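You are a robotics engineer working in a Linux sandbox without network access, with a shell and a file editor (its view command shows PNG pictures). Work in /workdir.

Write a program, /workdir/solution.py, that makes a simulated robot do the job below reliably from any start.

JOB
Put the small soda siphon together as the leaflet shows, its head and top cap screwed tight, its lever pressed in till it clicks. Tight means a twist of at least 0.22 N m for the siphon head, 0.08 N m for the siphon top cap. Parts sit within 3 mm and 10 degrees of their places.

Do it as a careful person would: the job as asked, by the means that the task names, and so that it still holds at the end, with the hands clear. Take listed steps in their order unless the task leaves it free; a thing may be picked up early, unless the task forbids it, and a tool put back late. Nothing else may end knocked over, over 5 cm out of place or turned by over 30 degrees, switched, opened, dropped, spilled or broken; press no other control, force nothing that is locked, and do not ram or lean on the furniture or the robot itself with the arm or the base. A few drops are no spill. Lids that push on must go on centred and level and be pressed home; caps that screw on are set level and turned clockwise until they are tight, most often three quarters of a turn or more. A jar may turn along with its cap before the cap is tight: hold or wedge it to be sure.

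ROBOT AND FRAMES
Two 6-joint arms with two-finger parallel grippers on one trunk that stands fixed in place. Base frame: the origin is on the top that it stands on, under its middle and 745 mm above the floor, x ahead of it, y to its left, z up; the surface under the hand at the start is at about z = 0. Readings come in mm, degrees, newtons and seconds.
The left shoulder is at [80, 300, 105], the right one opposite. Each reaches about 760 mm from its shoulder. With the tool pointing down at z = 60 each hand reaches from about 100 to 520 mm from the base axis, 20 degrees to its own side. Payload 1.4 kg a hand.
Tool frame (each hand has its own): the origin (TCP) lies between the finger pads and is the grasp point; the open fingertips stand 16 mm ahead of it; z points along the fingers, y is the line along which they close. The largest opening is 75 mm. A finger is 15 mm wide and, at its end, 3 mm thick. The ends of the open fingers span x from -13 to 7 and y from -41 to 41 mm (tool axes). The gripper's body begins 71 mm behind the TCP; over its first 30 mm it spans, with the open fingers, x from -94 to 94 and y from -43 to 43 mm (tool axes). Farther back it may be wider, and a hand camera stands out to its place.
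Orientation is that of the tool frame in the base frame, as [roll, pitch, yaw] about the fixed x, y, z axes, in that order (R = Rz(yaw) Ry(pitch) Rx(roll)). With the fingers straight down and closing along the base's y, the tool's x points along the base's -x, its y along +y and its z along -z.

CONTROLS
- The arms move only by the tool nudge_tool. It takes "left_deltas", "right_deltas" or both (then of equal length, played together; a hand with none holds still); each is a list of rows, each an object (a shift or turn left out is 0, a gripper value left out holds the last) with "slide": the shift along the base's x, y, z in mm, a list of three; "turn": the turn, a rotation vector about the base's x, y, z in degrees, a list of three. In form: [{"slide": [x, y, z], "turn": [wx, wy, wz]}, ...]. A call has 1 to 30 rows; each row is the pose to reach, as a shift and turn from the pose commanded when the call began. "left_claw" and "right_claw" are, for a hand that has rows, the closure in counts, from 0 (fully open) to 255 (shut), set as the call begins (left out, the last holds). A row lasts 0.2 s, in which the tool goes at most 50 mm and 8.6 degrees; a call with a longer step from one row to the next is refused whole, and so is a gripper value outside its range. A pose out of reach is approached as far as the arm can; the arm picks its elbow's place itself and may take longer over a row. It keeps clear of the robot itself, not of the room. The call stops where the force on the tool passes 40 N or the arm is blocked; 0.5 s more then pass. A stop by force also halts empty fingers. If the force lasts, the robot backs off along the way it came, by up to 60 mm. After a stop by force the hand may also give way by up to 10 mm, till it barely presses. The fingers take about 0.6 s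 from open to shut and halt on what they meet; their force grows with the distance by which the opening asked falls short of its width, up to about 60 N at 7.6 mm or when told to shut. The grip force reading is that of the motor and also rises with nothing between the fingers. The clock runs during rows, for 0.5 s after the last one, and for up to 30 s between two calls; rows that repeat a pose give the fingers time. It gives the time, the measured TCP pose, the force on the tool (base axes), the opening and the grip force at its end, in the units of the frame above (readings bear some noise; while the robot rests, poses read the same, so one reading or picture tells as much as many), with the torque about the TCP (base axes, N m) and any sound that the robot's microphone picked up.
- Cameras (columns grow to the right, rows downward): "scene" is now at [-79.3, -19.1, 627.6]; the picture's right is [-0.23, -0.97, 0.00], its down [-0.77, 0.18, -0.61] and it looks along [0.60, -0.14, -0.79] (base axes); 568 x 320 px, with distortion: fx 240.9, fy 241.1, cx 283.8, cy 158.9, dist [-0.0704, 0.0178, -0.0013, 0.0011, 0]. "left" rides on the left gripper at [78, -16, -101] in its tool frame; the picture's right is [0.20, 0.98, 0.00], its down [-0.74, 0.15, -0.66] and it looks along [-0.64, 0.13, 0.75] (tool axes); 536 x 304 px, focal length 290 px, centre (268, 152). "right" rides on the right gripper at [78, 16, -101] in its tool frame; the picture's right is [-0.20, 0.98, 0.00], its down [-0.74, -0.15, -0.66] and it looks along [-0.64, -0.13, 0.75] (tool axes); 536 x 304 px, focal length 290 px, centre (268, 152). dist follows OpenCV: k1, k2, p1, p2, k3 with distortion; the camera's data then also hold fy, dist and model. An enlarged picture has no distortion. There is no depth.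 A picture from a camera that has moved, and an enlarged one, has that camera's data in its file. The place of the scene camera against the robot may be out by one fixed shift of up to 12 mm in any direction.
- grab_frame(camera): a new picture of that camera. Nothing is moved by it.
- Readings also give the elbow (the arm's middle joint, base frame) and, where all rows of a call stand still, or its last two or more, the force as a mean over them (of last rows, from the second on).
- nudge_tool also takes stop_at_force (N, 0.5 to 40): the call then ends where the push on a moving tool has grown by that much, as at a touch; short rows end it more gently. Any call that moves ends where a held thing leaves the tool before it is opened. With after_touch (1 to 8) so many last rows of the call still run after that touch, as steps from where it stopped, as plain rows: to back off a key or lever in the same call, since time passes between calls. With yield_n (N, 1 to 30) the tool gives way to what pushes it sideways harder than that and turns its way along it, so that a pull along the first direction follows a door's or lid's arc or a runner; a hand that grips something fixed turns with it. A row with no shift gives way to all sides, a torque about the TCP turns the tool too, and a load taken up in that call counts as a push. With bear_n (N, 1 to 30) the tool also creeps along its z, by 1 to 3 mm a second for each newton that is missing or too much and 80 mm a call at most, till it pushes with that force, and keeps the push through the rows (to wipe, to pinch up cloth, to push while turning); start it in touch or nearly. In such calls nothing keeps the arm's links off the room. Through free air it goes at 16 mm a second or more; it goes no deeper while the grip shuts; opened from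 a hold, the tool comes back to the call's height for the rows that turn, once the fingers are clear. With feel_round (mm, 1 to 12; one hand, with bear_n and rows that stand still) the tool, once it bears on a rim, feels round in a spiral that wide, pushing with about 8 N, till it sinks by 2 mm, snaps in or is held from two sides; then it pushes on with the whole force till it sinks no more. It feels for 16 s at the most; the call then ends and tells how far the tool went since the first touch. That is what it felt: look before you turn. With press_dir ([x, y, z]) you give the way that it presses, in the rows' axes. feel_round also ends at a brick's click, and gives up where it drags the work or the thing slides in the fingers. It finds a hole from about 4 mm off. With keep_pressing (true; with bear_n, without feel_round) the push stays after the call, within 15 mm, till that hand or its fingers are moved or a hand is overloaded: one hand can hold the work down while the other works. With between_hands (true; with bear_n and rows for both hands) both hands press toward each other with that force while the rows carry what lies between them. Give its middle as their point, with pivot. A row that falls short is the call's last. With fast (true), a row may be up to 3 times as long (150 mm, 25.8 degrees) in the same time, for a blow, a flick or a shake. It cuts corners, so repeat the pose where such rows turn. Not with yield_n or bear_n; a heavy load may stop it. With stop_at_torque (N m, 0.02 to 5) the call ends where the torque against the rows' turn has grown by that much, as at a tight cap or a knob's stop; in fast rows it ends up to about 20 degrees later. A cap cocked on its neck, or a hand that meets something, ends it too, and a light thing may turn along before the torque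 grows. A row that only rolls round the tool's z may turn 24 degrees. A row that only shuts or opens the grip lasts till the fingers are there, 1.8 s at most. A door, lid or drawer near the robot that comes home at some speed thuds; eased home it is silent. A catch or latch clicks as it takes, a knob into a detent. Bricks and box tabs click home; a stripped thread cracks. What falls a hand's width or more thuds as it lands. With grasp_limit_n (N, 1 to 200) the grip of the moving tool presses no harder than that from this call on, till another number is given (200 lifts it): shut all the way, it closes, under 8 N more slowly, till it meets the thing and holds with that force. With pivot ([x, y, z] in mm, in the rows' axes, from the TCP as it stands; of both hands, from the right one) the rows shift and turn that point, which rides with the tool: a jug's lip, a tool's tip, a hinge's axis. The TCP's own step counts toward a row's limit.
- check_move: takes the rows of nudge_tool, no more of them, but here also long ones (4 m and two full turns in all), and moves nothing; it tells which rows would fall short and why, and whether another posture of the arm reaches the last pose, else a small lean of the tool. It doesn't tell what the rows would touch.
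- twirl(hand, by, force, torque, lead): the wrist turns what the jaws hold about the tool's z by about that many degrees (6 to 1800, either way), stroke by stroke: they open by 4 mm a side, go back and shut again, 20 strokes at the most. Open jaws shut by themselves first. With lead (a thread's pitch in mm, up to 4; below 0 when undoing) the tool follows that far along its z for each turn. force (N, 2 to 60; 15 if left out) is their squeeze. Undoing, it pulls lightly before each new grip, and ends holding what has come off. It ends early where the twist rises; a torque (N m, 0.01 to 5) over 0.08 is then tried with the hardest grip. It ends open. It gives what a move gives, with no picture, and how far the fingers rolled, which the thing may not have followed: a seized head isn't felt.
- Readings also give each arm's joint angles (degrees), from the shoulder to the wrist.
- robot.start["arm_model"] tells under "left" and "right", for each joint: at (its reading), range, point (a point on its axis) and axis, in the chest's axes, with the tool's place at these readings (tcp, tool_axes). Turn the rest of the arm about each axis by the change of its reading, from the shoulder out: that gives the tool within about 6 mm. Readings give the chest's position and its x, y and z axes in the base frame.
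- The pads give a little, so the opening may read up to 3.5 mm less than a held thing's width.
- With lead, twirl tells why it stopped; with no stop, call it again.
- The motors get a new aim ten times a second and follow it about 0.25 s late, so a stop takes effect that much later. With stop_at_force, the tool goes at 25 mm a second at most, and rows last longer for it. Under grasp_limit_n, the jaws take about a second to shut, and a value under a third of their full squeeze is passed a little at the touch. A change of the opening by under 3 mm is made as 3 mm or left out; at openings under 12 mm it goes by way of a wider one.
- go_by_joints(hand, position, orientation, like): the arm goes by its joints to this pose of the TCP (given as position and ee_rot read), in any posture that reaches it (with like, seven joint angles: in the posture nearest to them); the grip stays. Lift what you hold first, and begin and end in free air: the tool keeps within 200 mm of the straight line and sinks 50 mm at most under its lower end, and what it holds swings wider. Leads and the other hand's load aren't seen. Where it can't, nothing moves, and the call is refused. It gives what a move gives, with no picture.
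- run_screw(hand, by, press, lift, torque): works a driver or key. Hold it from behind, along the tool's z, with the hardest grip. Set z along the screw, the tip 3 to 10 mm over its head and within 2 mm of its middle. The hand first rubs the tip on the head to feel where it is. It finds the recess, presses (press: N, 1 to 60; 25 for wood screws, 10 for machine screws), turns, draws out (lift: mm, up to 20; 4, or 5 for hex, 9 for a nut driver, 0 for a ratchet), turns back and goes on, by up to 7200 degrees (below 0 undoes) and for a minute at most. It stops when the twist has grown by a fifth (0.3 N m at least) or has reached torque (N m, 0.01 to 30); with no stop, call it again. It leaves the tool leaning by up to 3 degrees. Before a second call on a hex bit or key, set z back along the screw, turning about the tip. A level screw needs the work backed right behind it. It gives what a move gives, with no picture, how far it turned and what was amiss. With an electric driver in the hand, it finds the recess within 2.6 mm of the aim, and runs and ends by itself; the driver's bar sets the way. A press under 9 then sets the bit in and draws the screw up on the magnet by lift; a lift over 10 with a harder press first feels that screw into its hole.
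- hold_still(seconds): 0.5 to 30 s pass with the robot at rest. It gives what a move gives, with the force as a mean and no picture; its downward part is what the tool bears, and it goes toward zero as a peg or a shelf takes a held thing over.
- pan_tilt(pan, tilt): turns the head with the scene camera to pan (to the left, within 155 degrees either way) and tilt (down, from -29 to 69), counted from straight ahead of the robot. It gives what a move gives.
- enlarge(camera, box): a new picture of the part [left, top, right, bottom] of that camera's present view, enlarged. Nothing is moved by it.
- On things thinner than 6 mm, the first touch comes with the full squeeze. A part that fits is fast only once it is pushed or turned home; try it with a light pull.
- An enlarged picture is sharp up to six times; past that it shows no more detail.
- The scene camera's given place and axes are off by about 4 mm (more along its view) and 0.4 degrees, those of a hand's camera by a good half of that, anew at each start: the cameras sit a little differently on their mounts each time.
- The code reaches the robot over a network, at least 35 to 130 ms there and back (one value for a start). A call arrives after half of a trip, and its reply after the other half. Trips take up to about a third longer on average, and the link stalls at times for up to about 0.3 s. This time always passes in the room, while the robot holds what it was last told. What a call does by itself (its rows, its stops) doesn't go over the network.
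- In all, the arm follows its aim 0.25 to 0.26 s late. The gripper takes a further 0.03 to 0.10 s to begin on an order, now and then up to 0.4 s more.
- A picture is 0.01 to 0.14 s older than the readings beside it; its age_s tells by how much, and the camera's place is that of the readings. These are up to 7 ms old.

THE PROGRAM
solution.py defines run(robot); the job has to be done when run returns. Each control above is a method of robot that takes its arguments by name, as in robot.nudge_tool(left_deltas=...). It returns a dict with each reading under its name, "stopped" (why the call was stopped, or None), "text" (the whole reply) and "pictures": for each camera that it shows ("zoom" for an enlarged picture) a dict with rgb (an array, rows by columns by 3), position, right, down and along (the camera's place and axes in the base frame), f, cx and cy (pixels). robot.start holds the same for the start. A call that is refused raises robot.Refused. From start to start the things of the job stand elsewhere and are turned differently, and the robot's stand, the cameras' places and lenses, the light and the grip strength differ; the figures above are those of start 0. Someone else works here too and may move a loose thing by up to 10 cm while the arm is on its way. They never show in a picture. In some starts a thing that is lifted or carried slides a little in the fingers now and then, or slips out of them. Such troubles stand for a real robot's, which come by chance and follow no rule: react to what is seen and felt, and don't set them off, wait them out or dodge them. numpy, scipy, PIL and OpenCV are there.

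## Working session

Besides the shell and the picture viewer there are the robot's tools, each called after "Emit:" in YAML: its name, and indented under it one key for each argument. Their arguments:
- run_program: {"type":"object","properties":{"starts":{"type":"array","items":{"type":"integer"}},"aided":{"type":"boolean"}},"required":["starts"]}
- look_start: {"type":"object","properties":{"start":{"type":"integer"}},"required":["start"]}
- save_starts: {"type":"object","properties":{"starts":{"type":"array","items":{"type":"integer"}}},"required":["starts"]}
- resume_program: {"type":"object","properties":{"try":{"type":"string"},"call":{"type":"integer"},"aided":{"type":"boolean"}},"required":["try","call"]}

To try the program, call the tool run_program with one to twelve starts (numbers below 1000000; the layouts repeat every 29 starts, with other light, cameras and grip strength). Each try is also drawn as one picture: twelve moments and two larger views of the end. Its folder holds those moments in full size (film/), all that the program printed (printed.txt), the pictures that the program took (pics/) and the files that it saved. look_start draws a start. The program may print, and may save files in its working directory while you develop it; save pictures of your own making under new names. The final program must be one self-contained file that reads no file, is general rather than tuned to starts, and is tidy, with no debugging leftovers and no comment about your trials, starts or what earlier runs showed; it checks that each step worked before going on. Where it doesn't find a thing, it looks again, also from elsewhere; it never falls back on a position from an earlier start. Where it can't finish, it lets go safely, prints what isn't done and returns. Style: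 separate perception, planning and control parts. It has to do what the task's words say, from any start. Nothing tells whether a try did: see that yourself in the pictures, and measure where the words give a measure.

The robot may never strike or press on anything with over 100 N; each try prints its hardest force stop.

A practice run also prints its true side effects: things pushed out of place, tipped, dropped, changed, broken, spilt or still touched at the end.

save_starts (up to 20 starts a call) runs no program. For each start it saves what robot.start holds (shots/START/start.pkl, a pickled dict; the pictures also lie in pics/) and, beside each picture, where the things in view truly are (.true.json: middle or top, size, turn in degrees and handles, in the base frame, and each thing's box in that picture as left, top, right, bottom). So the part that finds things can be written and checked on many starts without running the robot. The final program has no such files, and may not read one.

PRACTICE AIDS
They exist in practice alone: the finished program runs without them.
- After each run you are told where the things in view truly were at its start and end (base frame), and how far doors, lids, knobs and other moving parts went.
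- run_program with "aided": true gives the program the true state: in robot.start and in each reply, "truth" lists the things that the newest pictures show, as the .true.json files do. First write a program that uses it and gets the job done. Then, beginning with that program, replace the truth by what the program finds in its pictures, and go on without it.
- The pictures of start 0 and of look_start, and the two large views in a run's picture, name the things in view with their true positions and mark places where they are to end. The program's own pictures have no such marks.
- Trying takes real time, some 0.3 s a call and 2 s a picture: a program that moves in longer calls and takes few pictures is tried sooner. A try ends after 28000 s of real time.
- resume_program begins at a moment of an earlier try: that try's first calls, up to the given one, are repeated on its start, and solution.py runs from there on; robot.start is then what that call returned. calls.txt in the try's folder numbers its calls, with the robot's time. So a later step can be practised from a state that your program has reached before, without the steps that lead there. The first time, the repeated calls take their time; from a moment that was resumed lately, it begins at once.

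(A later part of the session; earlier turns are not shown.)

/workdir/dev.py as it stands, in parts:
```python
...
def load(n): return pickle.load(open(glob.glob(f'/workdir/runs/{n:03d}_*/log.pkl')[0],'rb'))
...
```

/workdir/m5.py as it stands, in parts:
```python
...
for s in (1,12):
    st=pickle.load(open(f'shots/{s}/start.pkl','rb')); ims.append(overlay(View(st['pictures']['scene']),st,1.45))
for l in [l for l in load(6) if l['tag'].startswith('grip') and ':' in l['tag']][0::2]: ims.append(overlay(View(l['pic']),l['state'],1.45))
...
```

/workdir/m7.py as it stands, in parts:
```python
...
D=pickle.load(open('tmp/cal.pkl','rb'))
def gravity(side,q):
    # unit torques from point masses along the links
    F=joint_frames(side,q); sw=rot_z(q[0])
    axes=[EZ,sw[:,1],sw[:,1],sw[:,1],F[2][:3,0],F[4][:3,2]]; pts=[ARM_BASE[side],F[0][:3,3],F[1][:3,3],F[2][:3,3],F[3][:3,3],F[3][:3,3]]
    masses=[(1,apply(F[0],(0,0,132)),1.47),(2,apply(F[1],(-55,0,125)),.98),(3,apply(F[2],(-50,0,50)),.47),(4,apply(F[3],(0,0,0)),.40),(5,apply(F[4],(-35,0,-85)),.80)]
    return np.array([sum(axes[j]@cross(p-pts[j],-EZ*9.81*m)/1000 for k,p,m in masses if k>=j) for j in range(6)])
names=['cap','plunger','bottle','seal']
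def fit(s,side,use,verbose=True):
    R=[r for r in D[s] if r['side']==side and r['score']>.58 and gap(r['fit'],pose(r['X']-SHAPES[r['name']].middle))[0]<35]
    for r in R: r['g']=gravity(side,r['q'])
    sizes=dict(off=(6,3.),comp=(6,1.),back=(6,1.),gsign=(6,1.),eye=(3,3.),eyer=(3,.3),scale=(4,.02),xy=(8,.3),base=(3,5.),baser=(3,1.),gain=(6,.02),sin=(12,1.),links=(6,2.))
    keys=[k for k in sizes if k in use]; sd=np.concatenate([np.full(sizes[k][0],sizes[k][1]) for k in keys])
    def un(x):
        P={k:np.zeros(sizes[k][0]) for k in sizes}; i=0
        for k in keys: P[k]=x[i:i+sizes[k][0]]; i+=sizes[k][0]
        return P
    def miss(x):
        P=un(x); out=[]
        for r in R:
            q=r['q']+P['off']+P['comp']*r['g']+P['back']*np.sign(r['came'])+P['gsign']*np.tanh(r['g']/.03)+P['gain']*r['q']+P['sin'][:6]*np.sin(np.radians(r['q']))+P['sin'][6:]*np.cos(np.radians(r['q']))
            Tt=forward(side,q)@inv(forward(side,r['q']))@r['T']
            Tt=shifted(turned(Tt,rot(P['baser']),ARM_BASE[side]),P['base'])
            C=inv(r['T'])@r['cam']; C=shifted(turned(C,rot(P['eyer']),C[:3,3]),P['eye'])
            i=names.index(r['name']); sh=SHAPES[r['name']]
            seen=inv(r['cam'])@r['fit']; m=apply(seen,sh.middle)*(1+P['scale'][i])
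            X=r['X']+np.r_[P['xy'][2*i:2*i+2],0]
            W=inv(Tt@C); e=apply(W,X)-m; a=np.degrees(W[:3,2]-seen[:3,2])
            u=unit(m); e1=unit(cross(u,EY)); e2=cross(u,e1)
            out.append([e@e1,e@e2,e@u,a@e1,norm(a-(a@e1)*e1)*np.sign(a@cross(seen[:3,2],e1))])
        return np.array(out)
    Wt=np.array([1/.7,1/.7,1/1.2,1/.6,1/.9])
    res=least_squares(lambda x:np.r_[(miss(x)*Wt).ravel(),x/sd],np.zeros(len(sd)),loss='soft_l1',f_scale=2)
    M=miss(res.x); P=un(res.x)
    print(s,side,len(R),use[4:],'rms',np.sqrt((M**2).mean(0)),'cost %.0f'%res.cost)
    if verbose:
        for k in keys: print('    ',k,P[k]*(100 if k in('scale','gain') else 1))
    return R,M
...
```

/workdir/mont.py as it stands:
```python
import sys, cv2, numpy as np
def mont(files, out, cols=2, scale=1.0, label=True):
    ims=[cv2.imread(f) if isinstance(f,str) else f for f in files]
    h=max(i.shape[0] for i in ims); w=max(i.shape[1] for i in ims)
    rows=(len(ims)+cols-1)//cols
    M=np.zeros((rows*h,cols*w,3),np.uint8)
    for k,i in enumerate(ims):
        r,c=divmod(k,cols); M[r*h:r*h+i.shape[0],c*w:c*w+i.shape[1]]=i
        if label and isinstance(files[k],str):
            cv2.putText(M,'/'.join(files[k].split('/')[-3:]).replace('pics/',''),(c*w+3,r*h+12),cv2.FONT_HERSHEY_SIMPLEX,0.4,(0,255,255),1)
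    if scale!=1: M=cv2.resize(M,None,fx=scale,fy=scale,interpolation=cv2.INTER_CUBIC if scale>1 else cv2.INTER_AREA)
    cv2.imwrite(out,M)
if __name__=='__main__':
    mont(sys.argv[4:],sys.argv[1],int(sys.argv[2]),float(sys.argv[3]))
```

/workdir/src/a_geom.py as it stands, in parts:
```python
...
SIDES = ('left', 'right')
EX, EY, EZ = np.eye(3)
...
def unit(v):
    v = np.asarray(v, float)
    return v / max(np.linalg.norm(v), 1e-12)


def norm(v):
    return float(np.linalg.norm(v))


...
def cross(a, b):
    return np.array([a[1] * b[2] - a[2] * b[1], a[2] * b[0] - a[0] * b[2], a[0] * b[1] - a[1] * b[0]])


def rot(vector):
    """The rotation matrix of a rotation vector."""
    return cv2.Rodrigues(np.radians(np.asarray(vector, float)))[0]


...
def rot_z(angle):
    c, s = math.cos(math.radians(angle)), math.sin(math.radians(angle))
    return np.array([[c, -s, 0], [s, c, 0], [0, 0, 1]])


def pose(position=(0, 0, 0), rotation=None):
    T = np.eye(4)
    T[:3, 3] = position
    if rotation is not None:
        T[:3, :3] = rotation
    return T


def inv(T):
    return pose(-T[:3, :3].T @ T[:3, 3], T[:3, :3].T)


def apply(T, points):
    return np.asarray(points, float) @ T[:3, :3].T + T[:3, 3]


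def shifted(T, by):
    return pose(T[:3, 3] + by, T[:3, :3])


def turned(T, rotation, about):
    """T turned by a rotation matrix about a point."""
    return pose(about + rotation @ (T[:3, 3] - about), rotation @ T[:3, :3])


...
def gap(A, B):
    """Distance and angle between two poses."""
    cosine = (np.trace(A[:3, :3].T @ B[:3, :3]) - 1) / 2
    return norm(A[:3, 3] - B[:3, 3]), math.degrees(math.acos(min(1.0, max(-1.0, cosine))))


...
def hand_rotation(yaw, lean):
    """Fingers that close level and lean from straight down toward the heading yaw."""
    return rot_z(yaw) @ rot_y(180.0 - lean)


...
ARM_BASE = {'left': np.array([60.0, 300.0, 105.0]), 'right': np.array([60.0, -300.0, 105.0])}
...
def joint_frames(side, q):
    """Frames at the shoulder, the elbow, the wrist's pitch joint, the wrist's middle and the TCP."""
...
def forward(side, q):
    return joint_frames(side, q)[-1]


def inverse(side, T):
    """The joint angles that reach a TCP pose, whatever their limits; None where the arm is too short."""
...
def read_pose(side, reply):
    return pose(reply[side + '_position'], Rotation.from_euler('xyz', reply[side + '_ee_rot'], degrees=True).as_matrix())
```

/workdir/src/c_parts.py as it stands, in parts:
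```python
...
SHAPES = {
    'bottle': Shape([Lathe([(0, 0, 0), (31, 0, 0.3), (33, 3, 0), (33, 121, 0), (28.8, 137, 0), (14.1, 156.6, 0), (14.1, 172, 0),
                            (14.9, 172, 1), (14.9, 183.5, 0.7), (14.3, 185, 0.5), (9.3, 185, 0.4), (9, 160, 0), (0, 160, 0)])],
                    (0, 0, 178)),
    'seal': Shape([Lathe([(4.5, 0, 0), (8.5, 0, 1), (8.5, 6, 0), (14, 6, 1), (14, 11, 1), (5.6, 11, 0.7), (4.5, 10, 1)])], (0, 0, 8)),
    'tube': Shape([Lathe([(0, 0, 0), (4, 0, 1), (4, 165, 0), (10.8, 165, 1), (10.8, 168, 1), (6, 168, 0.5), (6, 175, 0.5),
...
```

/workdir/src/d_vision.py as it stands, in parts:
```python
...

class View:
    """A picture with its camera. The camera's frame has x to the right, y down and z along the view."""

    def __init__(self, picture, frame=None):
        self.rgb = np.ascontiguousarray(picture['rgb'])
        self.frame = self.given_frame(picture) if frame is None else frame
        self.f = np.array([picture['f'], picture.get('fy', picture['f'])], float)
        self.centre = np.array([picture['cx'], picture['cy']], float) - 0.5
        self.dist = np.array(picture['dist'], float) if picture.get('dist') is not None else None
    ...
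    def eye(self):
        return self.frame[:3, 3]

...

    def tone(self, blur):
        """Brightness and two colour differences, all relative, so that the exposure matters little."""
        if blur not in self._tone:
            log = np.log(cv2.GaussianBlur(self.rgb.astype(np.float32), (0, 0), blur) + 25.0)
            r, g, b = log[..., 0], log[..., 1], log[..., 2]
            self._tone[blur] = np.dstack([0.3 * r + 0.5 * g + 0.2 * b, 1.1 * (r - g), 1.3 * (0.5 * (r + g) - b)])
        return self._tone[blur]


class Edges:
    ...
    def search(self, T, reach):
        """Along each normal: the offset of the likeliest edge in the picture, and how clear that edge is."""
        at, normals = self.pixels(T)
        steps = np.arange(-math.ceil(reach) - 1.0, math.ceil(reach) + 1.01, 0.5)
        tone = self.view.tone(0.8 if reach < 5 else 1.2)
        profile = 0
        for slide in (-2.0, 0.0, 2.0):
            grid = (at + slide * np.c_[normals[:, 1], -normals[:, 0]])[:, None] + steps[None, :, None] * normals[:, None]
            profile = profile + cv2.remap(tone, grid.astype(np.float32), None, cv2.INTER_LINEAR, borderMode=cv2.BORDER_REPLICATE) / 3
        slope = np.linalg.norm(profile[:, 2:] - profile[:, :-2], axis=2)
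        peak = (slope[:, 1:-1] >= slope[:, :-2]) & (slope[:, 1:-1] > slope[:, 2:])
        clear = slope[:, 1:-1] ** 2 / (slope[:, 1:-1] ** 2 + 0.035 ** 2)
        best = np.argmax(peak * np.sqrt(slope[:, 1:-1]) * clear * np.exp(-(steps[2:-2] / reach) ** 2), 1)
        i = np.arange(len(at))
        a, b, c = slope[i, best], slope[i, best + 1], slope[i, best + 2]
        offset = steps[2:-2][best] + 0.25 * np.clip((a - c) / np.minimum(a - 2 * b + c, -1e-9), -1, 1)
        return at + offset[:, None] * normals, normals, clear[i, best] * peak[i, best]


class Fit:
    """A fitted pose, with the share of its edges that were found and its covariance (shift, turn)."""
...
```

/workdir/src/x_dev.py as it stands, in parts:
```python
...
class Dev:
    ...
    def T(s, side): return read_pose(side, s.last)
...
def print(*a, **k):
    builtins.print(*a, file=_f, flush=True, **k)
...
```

View /workdir/tmp/a.png

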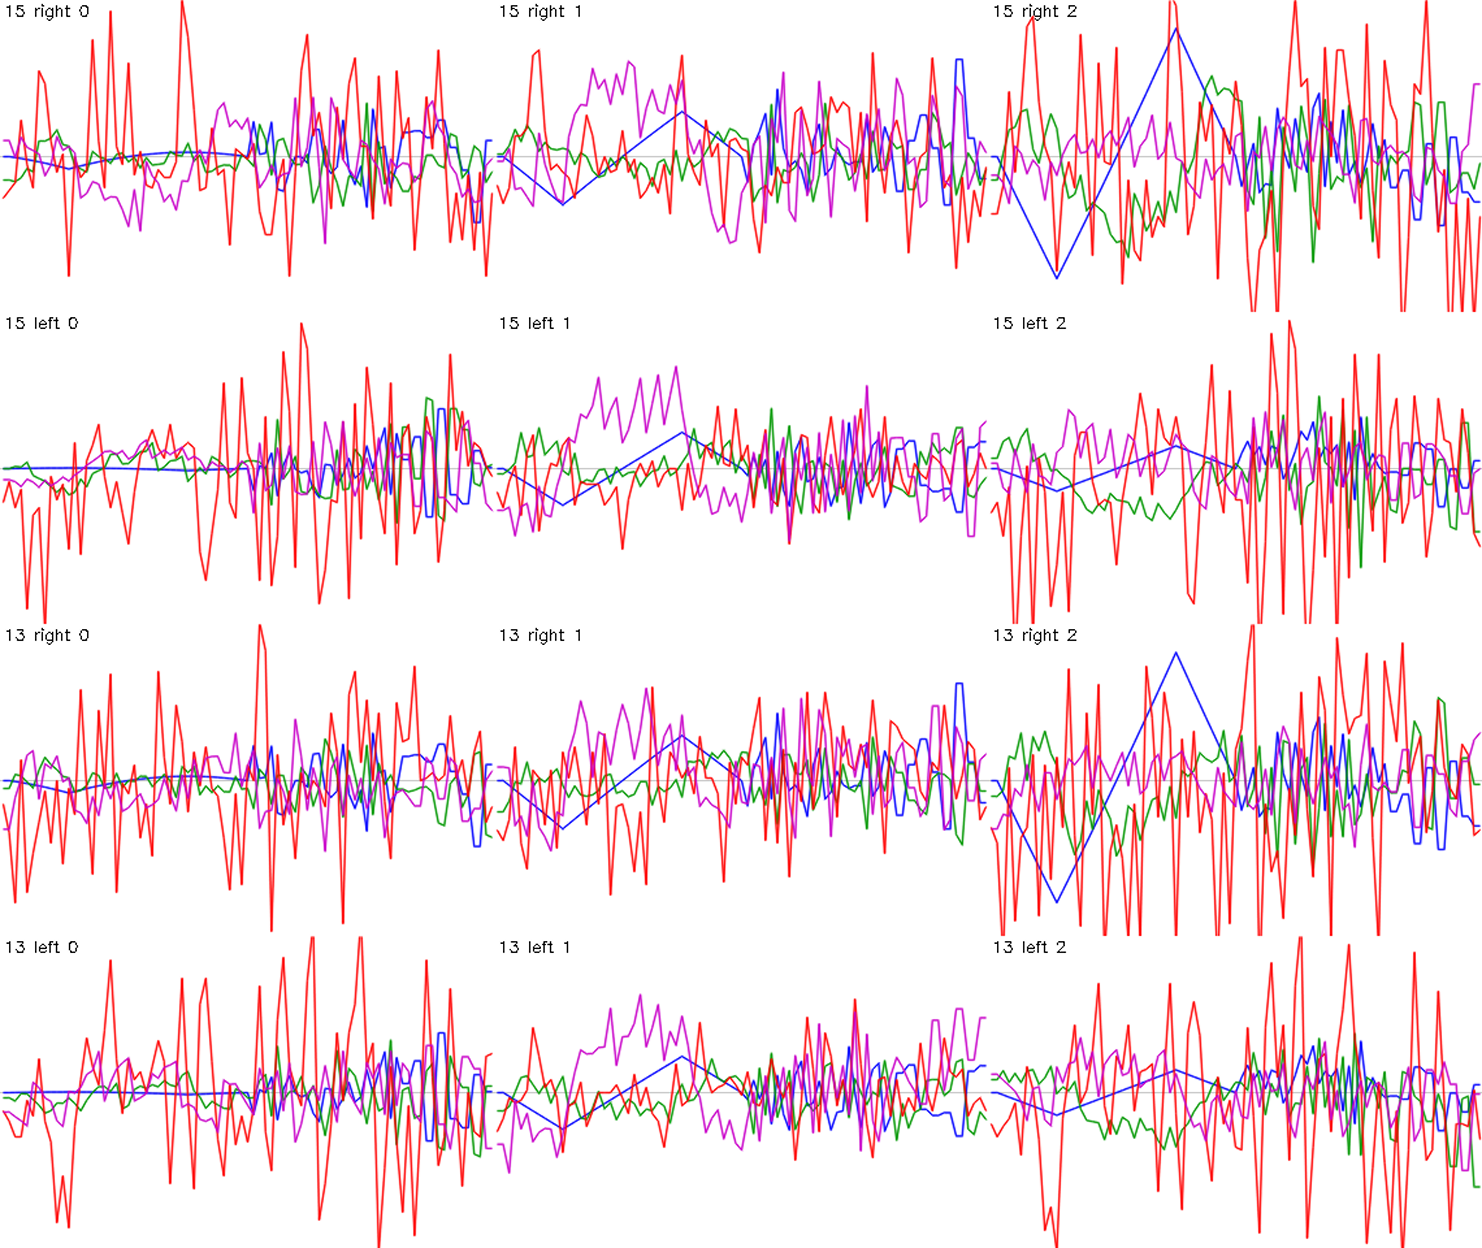

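```bash
cd /workdir; cat > m10.py <<'EOF'
exec(open('m7.py').read().split("def fit(")[0])
FING={(15,'left'):[2.3,1.6,-.3],(15,'right'):[-2.95,.37,.9],(10,'left'):[-3,-1.43,.6],(10,'right'):[.43,3.38,-.4],(13,'left'):[-2.45,-1.1,-2],(13,'right'):[-4.4,-.55,1.9]}
sets=list(FING); OBS=[]
for k,(s,side) in enumerate(sets):
    for r in D[s]:
        if r['side']==side and r['score']>.58 and gap(r['fit'],pose(r['X']-SHAPES[r['name']].middle))[0]<35:
            r['q']=inverse(side,r['T']); r['g']=gravity(side,r['q']); r['k']=k; r['s']=s; OBS.append(r)
def twists(side,q):
    F=joint_frames(side,q); sw=rot_z(q[0])
    return [EZ,sw[:,1],sw[:,1],sw[:,1],F[2][:3,0],F[4][:3,2]],[ARM_BASE[side],F[0][:3,3],F[1][:3,3],F[2][:3,3],F[3][:3,3],F[3][:3,3]],F
def run(shared,own):
    idx={}; sd=[]
    def add(key,n,s): idx[key]=slice(len(sd),len(sd)+n); sd.extend([s]*n)
    N=dict(off=6,comp=6,back=6,gsign=6,eye=3,eyer=3,scale=4,base=3,baser=3,link=9,tool=3)
    for k,s in shared.items(): add(k,N[k],s)
    for i in range(6):
        for k,s in own.items(): add((k,i),N[k],s)
    for s in D: add(('xy',s),8,.3)
    sd=np.array(sd); x=np.zeros(len(sd))
    def get(k,i): return (x[idx[k]] if k in idx else np.zeros(N[k]))+(x[idx[k,i]] if (k,i) in idx else 0)
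    for it in range(5):
        H=np.diag(1/sd**2); g=-x/sd**2; M=[]; cost=(x**2/sd**2).sum()
        for r in OBS:
            i=r['k']; side=r['side']; sh=SHAPES[r['name']]; ni=names.index(r['name'])
            q=r['q']+get('off',i)+get('comp',i)*r['g']+get('back',i)*np.sign(r['came'])+get('gsign',i)*np.tanh(r['g']/.03)
            A,P,F=twists(side,q); Tt=F[4].copy(); LK=np.hstack([F[j][:3,:3] for j in range(3)]); Tt[:3,3]+=LK@get('link',i)
            Tt=shifted(turned(Tt,rot(get('baser',i)),ARM_BASE[side]),get('base',i))
            C=inv(r['T'])@r['cam']; C=shifted(turned(C,rot(get('eyer',i)),C[:3,3]),get('eye',i)-FING[sets[i]]); C=Tt@C
            seen=inv(r['cam'])@r['fit']; m=apply(seen,sh.middle)
            p=apply(C,m*(1+get('scale',i)[ni])); a=C[:3,:3]@seen[:3,2]
            X=r['X']+np.r_[x[idx['xy',r['s']]][2*ni:2*ni+2],0]
            e=np.r_[p-X,np.degrees(a[:2])]
            def tw(w,c): return np.r_[np.radians(cross(w,p-c)),cross(w,a)[:2]]
            def tr(v): return np.r_[v,0,0]
            Jq=np.array([tw(w,c) for w,c in zip(A,P)]).T
            Js=dict(off=Jq,comp=Jq*r['g'],back=Jq*np.sign(r['came']),gsign=Jq*np.tanh(r['g']/.03),eye=np.array([tr(v) for v in Tt[:3,:3].T]).T,
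                    eyer=np.array([tw(v,C[:3,3]) for v in Tt[:3,:3].T]).T,scale=np.outer(tr(C[:3,:3]@m),np.eye(4)[ni]),base=np.eye(5)[:,:3],
                    baser=np.array([tw(v,ARM_BASE[side]) for v in np.eye(3)]).T,link=np.array([tr(v) for v in LK.T]).T)
            J=np.zeros((5,len(x)))
            for k in Js:
                if k in idx: J[:,idx[k]]=Js[k]
                if (k,i) in idx: J[:,idx[k,i]]=Js[k]
            s0=idx['xy',r['s']].start+2*ni; J[0,s0]=J[1,s0+1]=-1
            u=unit(p-C[:3,3]); e1=unit(cross(u,EZ)); e2=cross(u,e1); h=unit(u[:2])
            W=np.zeros((5,5)); W[:3,:3]=[e1,e2,u]; W[3,3:]=e1[:2]; W[4,3:]=h
            M.append(W@e); W=W/np.array([.35,.3,.7,.2,.6])[:,None]; z=W@e; w=1/(1+(z/3)**2); JW=W@J
            H+=(JW.T*w)@JW; g-=JW.T@(w*z); cost+=(9*np.log(1+(z/3)**2)).sum()
        x+=np.linalg.solve(H,g)
    M=np.array(M); ev=cost+np.linalg.slogdet(H*np.outer(sd,sd))[1]
    print(list(shared),own,'rms',np.sqrt((M**2).mean(0)),'cost %.0f evidence %.0f'%(cost,ev))
    return x,idx,get,M
sh=dict(comp=1,back=.3,gsign=.5,eye=3,eyer=.5,scale=.02,base=3,baser=1,off=1,link=3)
for own in (dict(off=2,base=8,eye=.4,eyer=.25),dict(off=2,base=8,eye=.4,eyer=.25,baser=.4),dict(off=2,base=8,eye=.4,eyer=.25,link=1),dict(off=2,base=8,eye=.4,eyer=.25,comp=.1),dict(off=2,base=8,eye=.4,eyer=.25,scale=.004)):
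    run(sh,own)
own=dict(off=2,base=8,eye=.4,eyer=.25,scale=.004)
for k in sh: run({a:b for a,b in sh.items() if a!=k},own)
x,idx,get,M=run(sh,own)
for k in sh: print(k,x[idx[k]]*(100 if k=='scale' else 1))
for i,(s,side) in enumerate(sets):
    st=pickle.load(open(f'shots/{s}/start.pkl','rb')); T=read_pose(side,st); q=inverse(side,T); g=gravity(side,q)
    Tt=shifted(turned(forward(side,q+get('off',i)+get('comp',i)*g+get('gsign',i)*np.tanh(g/.03)),rot(get('baser',i)),ARM_BASE[side]),get('base',i))
    print(s,side,[x[idx[k,i]]*(100 if k=='scale' else 1) for k in own],'start err',Tt[:3,3]-T[:3,3])
EOF
time python3 m10.py
```

```text
['comp', 'back', 'gsign', 'eye', 'eyer', 'scale', 'base', 'baser', 'off', 'link'] {'off': 2, 'base': 8, 'eye': 0.4, 'eyer': 0.25} rms [0.34 0.25 0.81 0.19 0.61] cost 952 evidence 1668
['comp', 'back', 'gsign', 'eye', 'eyer', 'scale', 'base', 'baser', 'off', 'link'] {'off': 2, 'base': 8, 'eye': 0.4, 'eyer': 0.25, 'baser': 0.4} rms [0.34 0.23 0.81 0.17 0.6 ] cost 900 evidence 1649
['comp', 'back', 'gsign', 'eye', 'eyer', 'scale', 'base', 'baser', 'off', 'link'] {'off': 2, 'base': 8, 'eye': 0.4, 'eyer': 0.25, 'link': 1} rms [0.33 0.23 0.81 0.18 0.61] cost 920 evidence 1683
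['comp', 'back', 'gsign', 'eye', 'eyer', 'scale', 'base', 'baser', 'off', 'link'] {'off': 2, 'base': 8, 'eye': 0.4, 'eyer': 0.25, 'comp': 0.1} rms [0.33 0.23 0.81 0.18 0.6 ] cost 917 evidence 1671
['comp', 'back', 'gsign', 'eye', 'eyer', 'scale', 'base', 'baser', 'off', 'link'] {'off': 2, 'base': 8, 'eye': 0.4, 'eyer': 0.25, 'scale': 0.004} rms [0.34 0.25 0.8  0.18 0.61] cost 938 evidence 1678
['back', 'gsign', 'eye', 'eyer', 'scale', 'base', 'baser', 'off', 'link'] {'off': 2, 'base': 8, 'eye': 0.4, 'eyer': 0.25, 'scale': 0.004} rms [0.35 0.23 0.81 0.21 0.66] cost 1015 evidence 1729
['comp', 'gsign', 'eye', 'eyer', 'scale', 'base', 'baser', 'off', 'link'] {'off': 2, 'base': 8, 'eye': 0.4, 'eyer': 0.25, 'scale': 0.004} rms [0.57 0.36 0.84 0.19 0.62] cost 1359 evidence 2048
['comp', 'back', 'eye', 'eyer', 'scale', 'base', 'baser', 'off', 'link'] {'off': 2, 'base': 8, 'eye': 0.4, 'eyer': 0.25, 'scale': 0.004} rms [0.37 0.26 0.79 0.19 0.61] cost 977 evidence 1703
['comp', 'back', 'gsign', 'eyer', 'scale', 'base', 'baser', 'off', 'link'] {'off': 2, 'base': 8, 'eye': 0.4, 'eyer': 0.25, 'scale': 0.004} rms [0.35 0.26 0.85 0.18 0.64] cost 993 evidence 1723
['comp', 'back', 'gsign', 'eye', 'scale', 'base', 'baser', 'off', 'link'] {'off': 2, 'base': 8, 'eye': 0.4, 'eyer': 0.25, 'scale': 0.004} rms [0.34 0.25 0.81 0.18 0.62] cost 959 evidence 1692
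['comp', 'back', 'gsign', 'eye', 'eyer', 'base', 'baser', 'off', 'link'] {'off': 2, 'base': 8, 'eye': 0.4, 'eyer': 0.25, 'scale': 0.004} rms [0.35 0.25 0.81 0.18 0.61] cost 955 evidence 1680
['comp', 'back', 'gsign', 'eye', 'eyer', 'scale', 'baser', 'off', 'link'] {'off': 2, 'base': 8, 'eye': 0.4, 'eyer': 0.25, 'scale': 0.004} rms [0.34 0.25 0.8  0.18 0.61] cost 941 evidence 1679
['comp', 'back', 'gsign', 'eye', 'eyer', 'scale', 'base', 'off', 'link'] {'off': 2, 'base': 8, 'eye': 0.4, 'eyer': 0.25, 'scale': 0.004} rms [0.44 0.78 0.91 0.28 0.68] cost 1996 evidence 2710
['comp', 'back', 'gsign', 'eye', 'eyer', 'scale', 'base', 'baser', 'link'] {'off': 2, 'base': 8, 'eye': 0.4, 'eyer': 0.25, 'scale': 0.004} rms [0.34 0.25 0.8  0.18 0.61] cost 942 evidence 1677
['comp', 'back', 'gsign', 'eye', 'eyer', 'scale', 'base', 'baser', 'off'] {'off': 2, 'base': 8, 'eye': 0.4, 'eyer': 0.25, 'scale': 0.004} rms [0.35 0.25 0.8  0.18 0.61] cost 952 evidence 1666
['comp', 'back', 'gsign', 'eye', 'eyer', 'scale', 'base', 'baser', 'off', 'link'] {'off': 2, 'base': 8, 'eye': 0.4, 'eyer': 0.25, 'scale': 0.004} rms [0.34 0.25 0.8  0.18 0.61] cost 938 evidence 1678
comp [ 0.    0.04  0.14 -0.01 -0.08  0.01]
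back [-0.11 -0.02 -0.01 -0.01 -0.03 -0.01]
gsign [ 0.    0.01 -0.06  0.21  0.02  0.05]
eye [-3.25  0.19 -2.15]
eyer [ 0.09  0.53 -0.09]
scale [-1.19 -1.59 -1.24 -0.75]
base [ 2.26 -0.55 -3.07]
baser [-0.25 -0.7  -0.15]
off [-0.15  0.06 -0.24  0.58 -0.99 -0.22]
link [ 0.59 -0.16  0.23 -1.48 -0.16 -1.   -0.51 -0.16  0.31]
15 left [array([-0.35,  0.75,  0.01, -0.83, -2.3 ,  3.08]), array([-0.62, -3.59,  0.43]), array([-0.1 ,  0.07, -0.06]), array([-0.07,  0.08, -0.04]), array([ 0. , -0.1,  0. ,  0.1])] start err [ 0.12  3.82 -6.35]
15 right [array([ 0.32, -0.  , -0.35, -0.77,  0.61, -2.6 ]), array([-3.72,  1.84, -2.73]), array([-0.59, -0.4 ,  0.11]), array([-0.07,  0.13,  0.23]), array([ 0.17,  0.07, -0.02,  0.29])] start err [-1.99  0.45 -4.38]
10 left [array([ 0.19, -0.21, -0.42,  3.51,  0.84,  1.46]), array([13.85,  0.73, -8.12]), array([ 0.39,  0.16, -0.15]), array([ 0.16, -0.03, -0.14]), array([-0.  , -0.43,  0.  , -0.21])] start err [-1.89  1.13 -4.14]
10 right [array([-0.45, -0.26,  0.22, -1.58, -1.47,  0.56]), array([-4.93, -2.39, -2.  ]), array([0.16, 0.3 , 0.56]), array([-0.02, -0.04, -0.23]), array([0.21, 0.45, 0.08, 0.08])] start err [-2.04  0.11 -4.72]
13 left [array([-0.17, -0.06, -0.37,  3.3 , -0.18, -4.23]), array([13.58,  4.55, -8.08]), array([-0.18, -0.24, -0.25]), array([0.12, 0.2 , 0.22]), array([-0.22, -0.02,  0.  , -0.06])] start err [-1.38  1.57 -5.32]
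13 right [array([-0.12,  0.01, -0.05, -1.32, -1.46,  0.84]), array([-2.11, -5.02, -1.34]), array([ 0.25,  0.11, -0.25]), array([-0.09, -0.2 , -0.06]), array([-0.21, -0.04, -0.11, -0.24])] start err [-0.4   0.34 -4.36]
real	0m6.263s
user	0m7.877s
sys	0m0.095s
```

```bash
cd /workdir; python3 - <<'EOF'
import re
s=open('src/d_vision.py').read()
s=s.replace('''    def tone(self, blur):
        """Brightness and two colour differences, all relative, so that the exposure matters little."""
        if blur not in self._tone:
            log = np.log(cv2.GaussianBlur(self.rgb.astype(np.float32), (0, 0), blur) + 25.0)
            r, g, b = log[..., 0], log[..., 1], log[..., 2]
            self._tone[blur] = np.dstack([0.3 * r + 0.5 * g + 0.2 * b, 1.1 * (r - g), 1.3 * (0.5 * (r + g) - b)])
        return self._tone[blur]
''','''    def smooth(self, blur):
        if blur not in self._tone:
            self._tone[blur] = cv2.GaussianBlur(self.rgb.astype(np.float32), (0, 0), blur) + 25.0
        return self._tone[blur]

    def tone(self, blur):
        """Brightness and two colour differences, all relative, so that the exposure matters little."""
        return np.log(self.smooth(blur)) @ TONES
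''')
s=s.replace('''class View:''','''TONES = np.array([[0.3, 0.5, 0.2], [1.1, -1.1, 0.0], [0.65, 0.65, -1.3]], np.float32).T


class View:''')
s=s.replace('''        tone = self.view.tone(0.8 if reach < 5 else 1.2)
''','''        picture = self.view.smooth(0.8 if reach < 5 else 1.2)
''')
s=s.replace('cv2.remap(tone, grid','cv2.remap(picture, grid')
s=s.replace('''        slope = np.linalg.norm(profile[:, 2:] - profile[:, :-2], axis=2)
''','''        slope = np.linalg.norm(((profile[:, 2:] - profile[:, :-2]) / profile.mean(1, keepdims=True)) @ TONES, axis=2)
''')
open('src/d_vision.py','w').write(s)
EOF
python3 m6.py > tmp/m6.txt; grep "75\.. 290" tmp/m6.txt; sed -i 's/^for own in (dict(off=2,base=8,eye=.4,eyer=.25),.*/for own in ():/; s/^for k in sh: run.*//' m10.py; python3 m10.py
```

```text
15 left 75.0 290 [2.34 1.61 0.14] [-0.02  0.18 -0.2 ] 0.91 [0.15 0.38 0.14 0.08 0.08 0.14]
15 right 75.0 290 [-2.9   0.34  1.42] [ 0.12 -0.08 -0.1 ] 0.92 [0.14 0.35 0.14 0.07 0.08 0.13]
10 left 75.2 290 [-2.96 -1.4   1.21] [-0.11  0.05  0.02] 0.9 [0.15 0.38 0.15 0.07 0.08 0.14]
10 right 75.2 290 [0.52 3.33 0.03] [ 0.07 -0.05  0.14] 0.9 [0.14 0.38 0.14 0.08 0.08 0.14]
13 left 75.1 290 [-2.42 -1.11 -1.49] [-0.17 -0.09  0.01] 0.9 [0.15 0.37 0.15 0.07 0.08 0.14]
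13 right 75.1 290 [-4.36 -0.57  2.35] [0.06 0.23 0.01] 0.91 [0.16 0.37 0.16 0.08 0.09 0.14]
['comp', 'back', 'gsign', 'eye', 'eyer', 'scale', 'base', 'baser', 'off', 'link'] {'off': 2, 'base': 8, 'eye': 0.4, 'eyer': 0.25, 'scale': 0.004} rms [0.34 0.25 0.57 0.21 0.53] cost 823 evidence 1567
comp [0.   0.03 0.13 0.03 0.26 0.  ]
back [-0.11 -0.01 -0.   -0.01 -0.03 -0.  ]
gsign [ 0.    0.02 -0.06  0.24  0.02  0.02]
eye [-2.84  0.32 -0.91]
eyer [ 0.12  0.42 -0.09]
scale [-1.36 -1.67 -1.77 -1.12]
base [ 2.23 -0.54 -2.64]
baser [-0.2  -0.75 -0.16]
off [-0.16  0.09 -0.23  0.53 -1.   -0.23]
link [ 0.62 -0.18  0.14 -1.38 -0.18 -0.84  0.01 -0.18  0.03]
15 left [array([-0.45,  0.56,  0.14, -0.84, -2.3 ,  2.79]), array([ 0.21, -3.95,  1.14]), array([0.2 , 0.07, 0.09]), array([-0.15,  0.1 , -0.04]), array([ 0.  ,  0.16, -0.48,  0.18])] start err [ 0.63  2.59 -4.33]
15 right [array([ 0.37,  0.01, -0.31, -0.86,  0.65, -2.53]), array([-3.94,  1.7 , -2.5 ]), array([-0.6 , -0.36,  0.2 ]), array([-0.02,  0.09,  0.22]), array([0.23, 0.06, 0.03, 0.35])] start err [-1.8   0.41 -3.68]
10 left [array([ 0.2 , -0.17, -0.41,  3.44,  0.81,  1.67]), array([13.78,  0.55, -7.33]), array([ 0.3 ,  0.19, -0.12]), array([ 0.22, -0.01, -0.15]), array([-0.03, -0.13,  0.  , -0.25])] start err [-1.53  1.18 -2.97]
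10 right [array([-0.41, -0.15,  0.05, -1.4 , -1.43,  0.72]), array([-4.9 , -2.12, -1.91]), array([0.06, 0.22, 0.63]), array([ 0.01, -0.03, -0.19]), array([0.12, 0.61, 0.21, 0.03])] start err [-1.88  0.51 -3.76]
13 left [array([-0.23,  0.01, -0.36,  3.13, -0.32, -4.31]), array([13.06,  4.72, -7.46]), array([-0.22, -0.18, -0.52]), array([0.1 , 0.18, 0.17]), array([-0.21, -0.38,  0.  , -0.14])] start err [-1.05  1.64 -4.58]
13 right [array([-0.11,  0.1 , -0.02, -1.37, -1.42,  0.75]), array([-2.33, -4.74, -0.69]), array([ 0.2 ,  0.07, -0.3 ]), array([-0.12, -0.23, -0.03]), array([-0.16, -0.38,  0.16, -0.21])] start err [-0.31  0.44 -3.53]
```

```bash
cd /workdir; git init -q . 2>/dev/null; printf 'runs/\nshots/\ntmp/\npics/\nstart0/\n__pycache__/\n' > .gitignore; git add -A >/dev/null 2>&1; git -c user.name=a -c user.email=a@b commit -qm wip 2>/dev/null; mv src/e_collide.py src/g_collide.py
cat > src/e_calib.py <<'EOF'


# =====================================================================================
# Perception: where the hands truly are, learnt from things that stand on the table
# =====================================================================================

class ArmModel:
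    """The errors of an arm's readings: six joint offsets, then a shift and a turn each of its base and of its tool."""

    MEAN = np.array([0, 0, 0, 0, 0, 0, 0, 0, -3, -0.2, -0.7, 0, -1.3, 0, -2.8, 0, 0.4, 0], float)
    SPREAD = np.array([0.4, 0.5, 0.4, 2.5, 2.5, 2.5, 12, 12, 12, 0.4, 0.3, 0.3, 0.7, 0.7, 0.7, 0.25, 0.25, 0.25])

    def __init__(self, side):
        self.side = side
        self.set(self.MEAN.copy())

    def set(self, values):
        self.values, self.offsets = values, values[:6]
        self.base = shifted(turned(np.eye(4), rot(values[9:12]), ARM_BASE[self.side]), values[6:9])
        self.tool = pose(values[12:15], rot(values[15:18]))

    def true_pose(self, joints):
        return self.base @ forward(self.side, joints + self.offsets) @ self.tool

    def joints_for(self, T):
        """The joint readings at which the hand truly has this pose, or None."""
        joints = inverse(self.side, inv(self.base) @ T @ inv(self.tool))
        return None if joints is None else joints - self.offsets

    def predict(self, joints, point, axis):
        """Where a point and a direction of the tool's frame truly are, and how these depend on the errors."""
        shoulder, elbow, pitch, wrist, tool = (self.base @ F for F in joint_frames(self.side, joints + self.offsets))
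        T = tool @ self.tool
        foot = ARM_BASE[self.side] + self.values[6:9]
        point, axis = apply(T, point), T[:3, :3] @ axis
        hinges = [(self.base[:3, 2], foot)] + [(F[:3, 1], F[:3, 3]) for F in (shoulder, elbow, pitch)]
        hinges += [(wrist[:3, 0], wrist[:3, 3]), (wrist[:3, 2], wrist[:3, 3])]
        hinges += [(a, foot) for a in np.eye(3)] + [(a, T[:3, 3]) for a in T[:3, :3].T]
        axes, centres = (np.array(c) for c in zip(*hinges))
        turns = np.c_[np.radians(np.cross(axes, point - centres)), np.cross(axes, axis)[:, :2]]
        shifts = np.c_[np.vstack([np.eye(3), tool[:3, :3].T]), np.zeros((6, 2))]
        return np.r_[point, np.degrees(axis[:2])], np.vstack([turns[:6], shifts[:3], turns[6:9], shifts[3:], turns[9:]]).T


class Calibration:
    """Both arms' errors, fitted to all sightings of landmarks: upright things of known height that have not moved."""

    FLOOR = np.diag(np.array([0.35, 0.35, 0.3, 0.2, 0.2]) ** 2)
    TILT = np.array([[1, 0, 0, 0, 0, 0], [0, 1, 0, 0, 0, 0], [0, 0, 1, 0, 0, 0], [0, 0, 0, 0, 1, 0], [0, 0, 0, -1, 0, 0]], float)
    COLUMNS = {'left': slice(0, 18), 'right': slice(18, 36)}

    def __init__(self):
        self.models = {side: ArmModel(side) for side in SIDES}
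        self.landmarks, self.sightings = [], []
        self.covariance = None
        for side in SIDES:
            usual = pose((400, ARM_BASE[side][1], 110), hand_rotation(0, 0))
            mark = self.new_landmark(usual[:3, 3] + (-1.2, 0, -4), 2.0)
            self.sightings.append((side, inverse(side, usual), np.zeros(3), -EZ, mark, np.diag([0.3, 0.3, 0.3, 0, 0])))
        self.solve(3)

    def new_landmark(self, place, spread=25.0):
        self.landmarks.append({'place': np.array(place, float), 'first': np.array(place[:2], float), 'spread': spread})
        return len(self.landmarks) - 1

    def _linearise(self, side, joints, point, axis, mark):
        seen, slopes = self.models[side].predict(joints, point, axis)
        J = np.zeros((5, 36 + 2 * len(self.landmarks)))
        J[:, self.COLUMNS[side]] = slopes
        J[:2, 36 + 2 * mark:38 + 2 * mark] = -np.eye(2)
        return seen - np.r_[self.landmarks[mark]['place'], 0, 0], J

    def solve(self, rounds=2):
        spread = np.r_[ArmModel.SPREAD, ArmModel.SPREAD, np.repeat([m['spread'] for m in self.landmarks], 2)]
        for _ in range(rounds):
            away = [self.models[side].values - ArmModel.MEAN for side in SIDES] + [m['place'][:2] - m['first'] for m in self.landmarks]
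            H, g = np.diag(spread ** -2), -np.concatenate(away) / spread ** 2
            for n, (*sighting, weight) in enumerate(self.sightings):
                miss, J = self._linearise(*sighting)
                if n < len(self.sightings) - 1 or _ > 0:
                    weight = weight / (1 + miss @ weight @ miss / 16)
                H += J.T @ weight @ J
                g -= J.T @ weight @ miss
            self.covariance = np.linalg.inv(H)
            step = self.covariance @ g
            for side in SIDES:
                self.models[side].set(self.models[side].values + step[self.COLUMNS[side]])
            for mark, move in zip(self.landmarks, step[36:].reshape(-1, 2)):
                mark['place'][:2] += move

    def add(self, side, joints, fit, middle, mark):
        """Learn from a fit of a standing thing. Gives its landmark: the old one, a new one if it moved, None if it is not standing."""
        back = inv(self.models[side].true_pose(joints))
        place = apply(fit.T, middle)
        sighting = side, joints, apply(back, place), back[:3, :3] @ fit.axis
        noise = self.TILT @ fit.covariance @ self.TILT.T * 4 + self.FLOOR
        for fresh in ([] if mark is None else [False]) + [True]:
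            if fresh:
                mark = self.new_landmark((place[0], place[1], middle[2]))
                self.solve(1)
            miss, J = self._linearise(*sighting, mark)
            if miss @ np.linalg.solve(J @ self.covariance @ J.T + noise, miss) < 45:
                self.sightings.append((*sighting, mark, np.linalg.inv(noise)))
                self.solve()
                return mark
        return None

    def doubt(self, side, joints):
        """The standard errors of the TCP's place (mm) and of its lean (degrees)."""
        slopes = self.models[side].predict(joints, np.zeros(3), self.models[side].true_pose(joints)[2, :3])[1]
        columns = self.COLUMNS[side]
        variance = np.diag(slopes @ self.covariance[columns, columns] @ slopes.T)
        return math.sqrt(variance[:3].sum()), math.sqrt(variance[3:].sum())
EOF
cat > m11.py <<'EOF'
exec(open('dev.py').read()); exec(open('src/e_calib.py').read())
D=pickle.load(open('tmp/cal.pkl','rb'))
FING={(15,'left'):[2.34,1.61,.14],(15,'right'):[-2.9,.34,1.42],(10,'left'):[-2.96,-1.4,1.21],(10,'right'):[.52,3.33,0],(13,'left'):[-2.42,-1.1,-1.5],(13,'right'):[-4.36,-.57,2.35]}
V=[]
for s in D:
    cal=Calibration(); marks={}; E=[]
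    for r in D[s]:
        if r['score']<.58: continue
        side=r['side']; q=inverse(side,r['T']); q[0]-=.11*np.sign(r['came'][0]); sh=SHAPES[r['name']]
        Tt=cal.models[side].true_pose(q); A=Tt@pose(-np.array(FING[s,side]))@inv(r['T'])
        f=Fit(A@r['fit'],covariance=r['cov']); old=marks.get(r['name'])
        pre=np.r_[apply(f.T,sh.middle)-(cal.landmarks[old]['place'] if old is not None else r['X']),np.degrees(f.axis[:2])]
        t=time.time(); marks[r['name']]=m=cal.add(side,q,f,sh.middle,old); t=time.time()-t
        if len(E)<8 or m!=old or 44<len(E)<50: print(s,side,r['name'],old,m,pre,'sd',np.sqrt(np.diag(r['cov'])),np.array(cal.doubt(side,q)),'%.3f'%t)
        E.append(pre)
    E=np.array(E); print('rms',np.sqrt((E[10:45]**2).mean(0)),np.sqrt((E[52:]**2).mean(0)))
    for n,m in marks.items(): print(n,cal.landmarks[m]['place']-[r['X'] for r in D[s] if r['name']==n][0])
    for side in SIDES: print(cal.models[side].values); V.append(cal.models[side].values)
print(np.mean(V,0)); print(np.std(V,0))
EOF
python3 m11.py
```

```text
15 right plunger None 2 [-1.54 -0.41 -6.54 -0.2   0.37] sd [0.33 0.51 1.23 0.48 0.34 1.  ] [6.58 1.06] 0.002
15 right plunger 2 2 [ 2.67  2.19 -1.29 -0.54 -0.38] sd [0.66 0.13 0.91 0.24 0.53 1.  ] [5.39 0.66] 0.002
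15 right cap None 3 [-2.67  0.34 -2.14 -0.25  0.1 ] sd [0.32 0.06 0.18 0.22 0.27 1.  ] [4.09 0.51] 0.003
15 right plunger 2 2 [ 0.13  1.04 -1.05  0.55 -0.5 ] sd [0.08 0.64 0.58 0.56 0.21 1.  ] [4.82 0.5 ] 0.002
15 right cap 3 3 [ 0.92 -0.52 -0.13 -0.38  0.05] sd [0.25 0.1  0.19 0.24 0.24 1.  ] [4.06 0.39] 0.003
15 right plunger 2 2 [ 1.94  0.1  -0.66 -0.67  0.18] sd [0.7  0.05 0.41 0.23 0.67 1.  ] [4.84 0.43] 0.003
15 right bottle None 4 [-0.06  1.39  0.62  0.78  1.  ] sd [0.34 0.21 0.24 0.13 0.15 1.  ] [4.65 0.28] 0.005
15 right plunger 2 2 [-1.64 -0.77 -0.47  0.72  0.13] sd [0.39 0.58 0.39 0.62 0.42 1.  ] [4.49 0.36] 0.005
15 right seal None 5 [-2.68  1.5   3.05  0.18 -0.38] sd [0.23 0.07 0.45 0.74 0.64 1.  ] [5.27 0.34] 0.007
15 left plunger 2 2 [-7.99 -4.33 -0.79  2.85  2.81] sd [0.55 0.08 0.64 0.21 0.57 1.  ] [4.07 0.91] 0.014
15 left plunger 2 2 [-0.82 -0.43  0.06  1.74  0.39] sd [0.29 0.65 0.45 0.63 0.3  1.  ] [3.55 0.63] 0.015
15 left plunger 2 2 [-0.07 -0.03  0.74  0.38  0.36] sd [0.38 0.23 0.81 0.29 0.39 1.  ] [3.5  0.49] 0.015
15 left plunger 2 2 [-0.61  0.36  0.67  1.03  0.88] sd [0.6  0.37 0.98 0.36 0.44 1.  ] [3.62 0.51] 0.015
15 left plunger 2 2 [ 0.33 -0.02 -0.12 -0.43  1.01] sd [0.09 0.63 0.7  0.54 0.26 1.  ] [3.48 0.42] 0.016
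rms [0.58 0.65 0.55 0.42 0.35] [0.71 0.79 0.66 0.69 0.52]
plunger [-1.4  -1.01  0.  ]
cap [-0.01 -0.55  0.  ]
bottle [-0.86  0.16  0.  ]
seal [-2.46 -0.27  0.  ]
[-0.36  1.31 -0.04  0.54 -3.17  2.27 -0.82 -6.02 -2.05 -0.15 -1.14 -0.2  -0.63  0.6  -2.26  0.    0.52 -0.03]
[ 0.12  1.06 -0.51  0.21 -0.33 -2.83 -3.27 -1.07 -5.34 -0.06 -1.01  0.07 -1.77 -0.37 -2.06 -0.03  0.63  0.01]
10 right cap None 2 [ 2.15 -1.32 -2.89 -1.39  1.02] sd [0.24 0.15 0.17 0.21 0.24 1.  ] [5.51 0.63] 0.002
10 right cap 2 2 [ 0.28  0.4  -0.57 -0.17  0.24] sd [0.15 0.25 0.21 0.23 0.22 1.  ] [4.96 0.5 ] 0.002
10 right bottle None 3 [ 2.37 -3.72 -1.9   0.08  1.21] sd [0.13 0.31 0.22 0.13 0.09 1.  ] [5.59 0.34] 0.003
10 right bottle 3 3 [-0.02 -0.16 -1.22 -0.37  0.95] sd [0.08 0.35 0.24 0.14 0.09 1.  ] [5.28 0.31] 0.002
10 right bottle 3 3 [-0.15  0.68 -0.32 -0.06  0.44] sd [0.05 0.39 0.27 0.14 0.1  1.  ] [5.22 0.24] 0.003
10 right seal None 4 [-6.92  0.17  2.7  -0.06 -0.79] sd [0.16 0.4  0.21 0.23 0.24 1.  ] [5.8  0.27] 0.004
10 right seal 4 4 [ 0.58  0.32 -0.37  0.26 -0.52] sd [0.28 0.28 0.43 0.48 0.46 1.  ] [5.77 0.34] 0.003
10 right seal 4 4 [ 0.77  1.06  0.44  0.23 -0.92] sd [0.21 0.3  0.24 0.25 0.27 1.  ] [5.7  0.25] 0.003
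10 right plunger None 5 [-1.03 -2.13  0.91 -0.5  -0.09] sd [0.66 0.3  1.01 0.31 0.52 1.  ] [4.09 0.23] 0.016
10 left seal 4 4 [  0.81 -18.92  -0.09  -2.05   3.51] sd [0.29 0.09 0.35 0.43 0.4  1.  ] [4.1  1.04] 0.015
10 left seal 4 4 [ 1.   -0.16 -0.71 -0.17  0.4 ] sd [0.3  0.09 0.43 0.6  0.53 1.  ] [3.6  0.77] 0.015
10 left cap 2 2 [-1.49 -2.1   0.21 -0.75  0.7 ] sd [0.21 0.06 0.18 0.22 0.2  1.  ] [2.87 0.53] 0.015
10 left cap 2 2 [-1.26 -0.34  0.76 -0.42  0.46] sd [0.22 0.04 0.13 0.17 0.22 1.  ] [2.86 0.43] 0.015
10 left plunger 5 5 [-2.28  0.3   2.52 -0.2   0.48] sd [0.57 0.89 0.52 0.67 0.49 1.  ] [3.33 0.46] 0.015
10 left bottle 3 None [-1.23 -1.15 -1.67  1.21 -4.2 ] sd [0.17 0.4  0.13 0.26 0.13 1.  ] [3.02 0.23] 0.010
rms [0.47 0.54 0.41 0.31 0.54] [0.75 1.07 0.97 0.52 1.06]
cap [-1.04 -0.07  0.  ]Traceback (most recent call last):
  File "/workdir/m11.py", line 17, in <module>
    for n,m in marks.items(): print(n,cal.landmarks[m]['place']-[r['X'] for r in D[s] if r['name']==n][0])
                                      ~~~~~~~~~~~~~^^^
TypeError: list indices must be integers or slices, not NoneType
```

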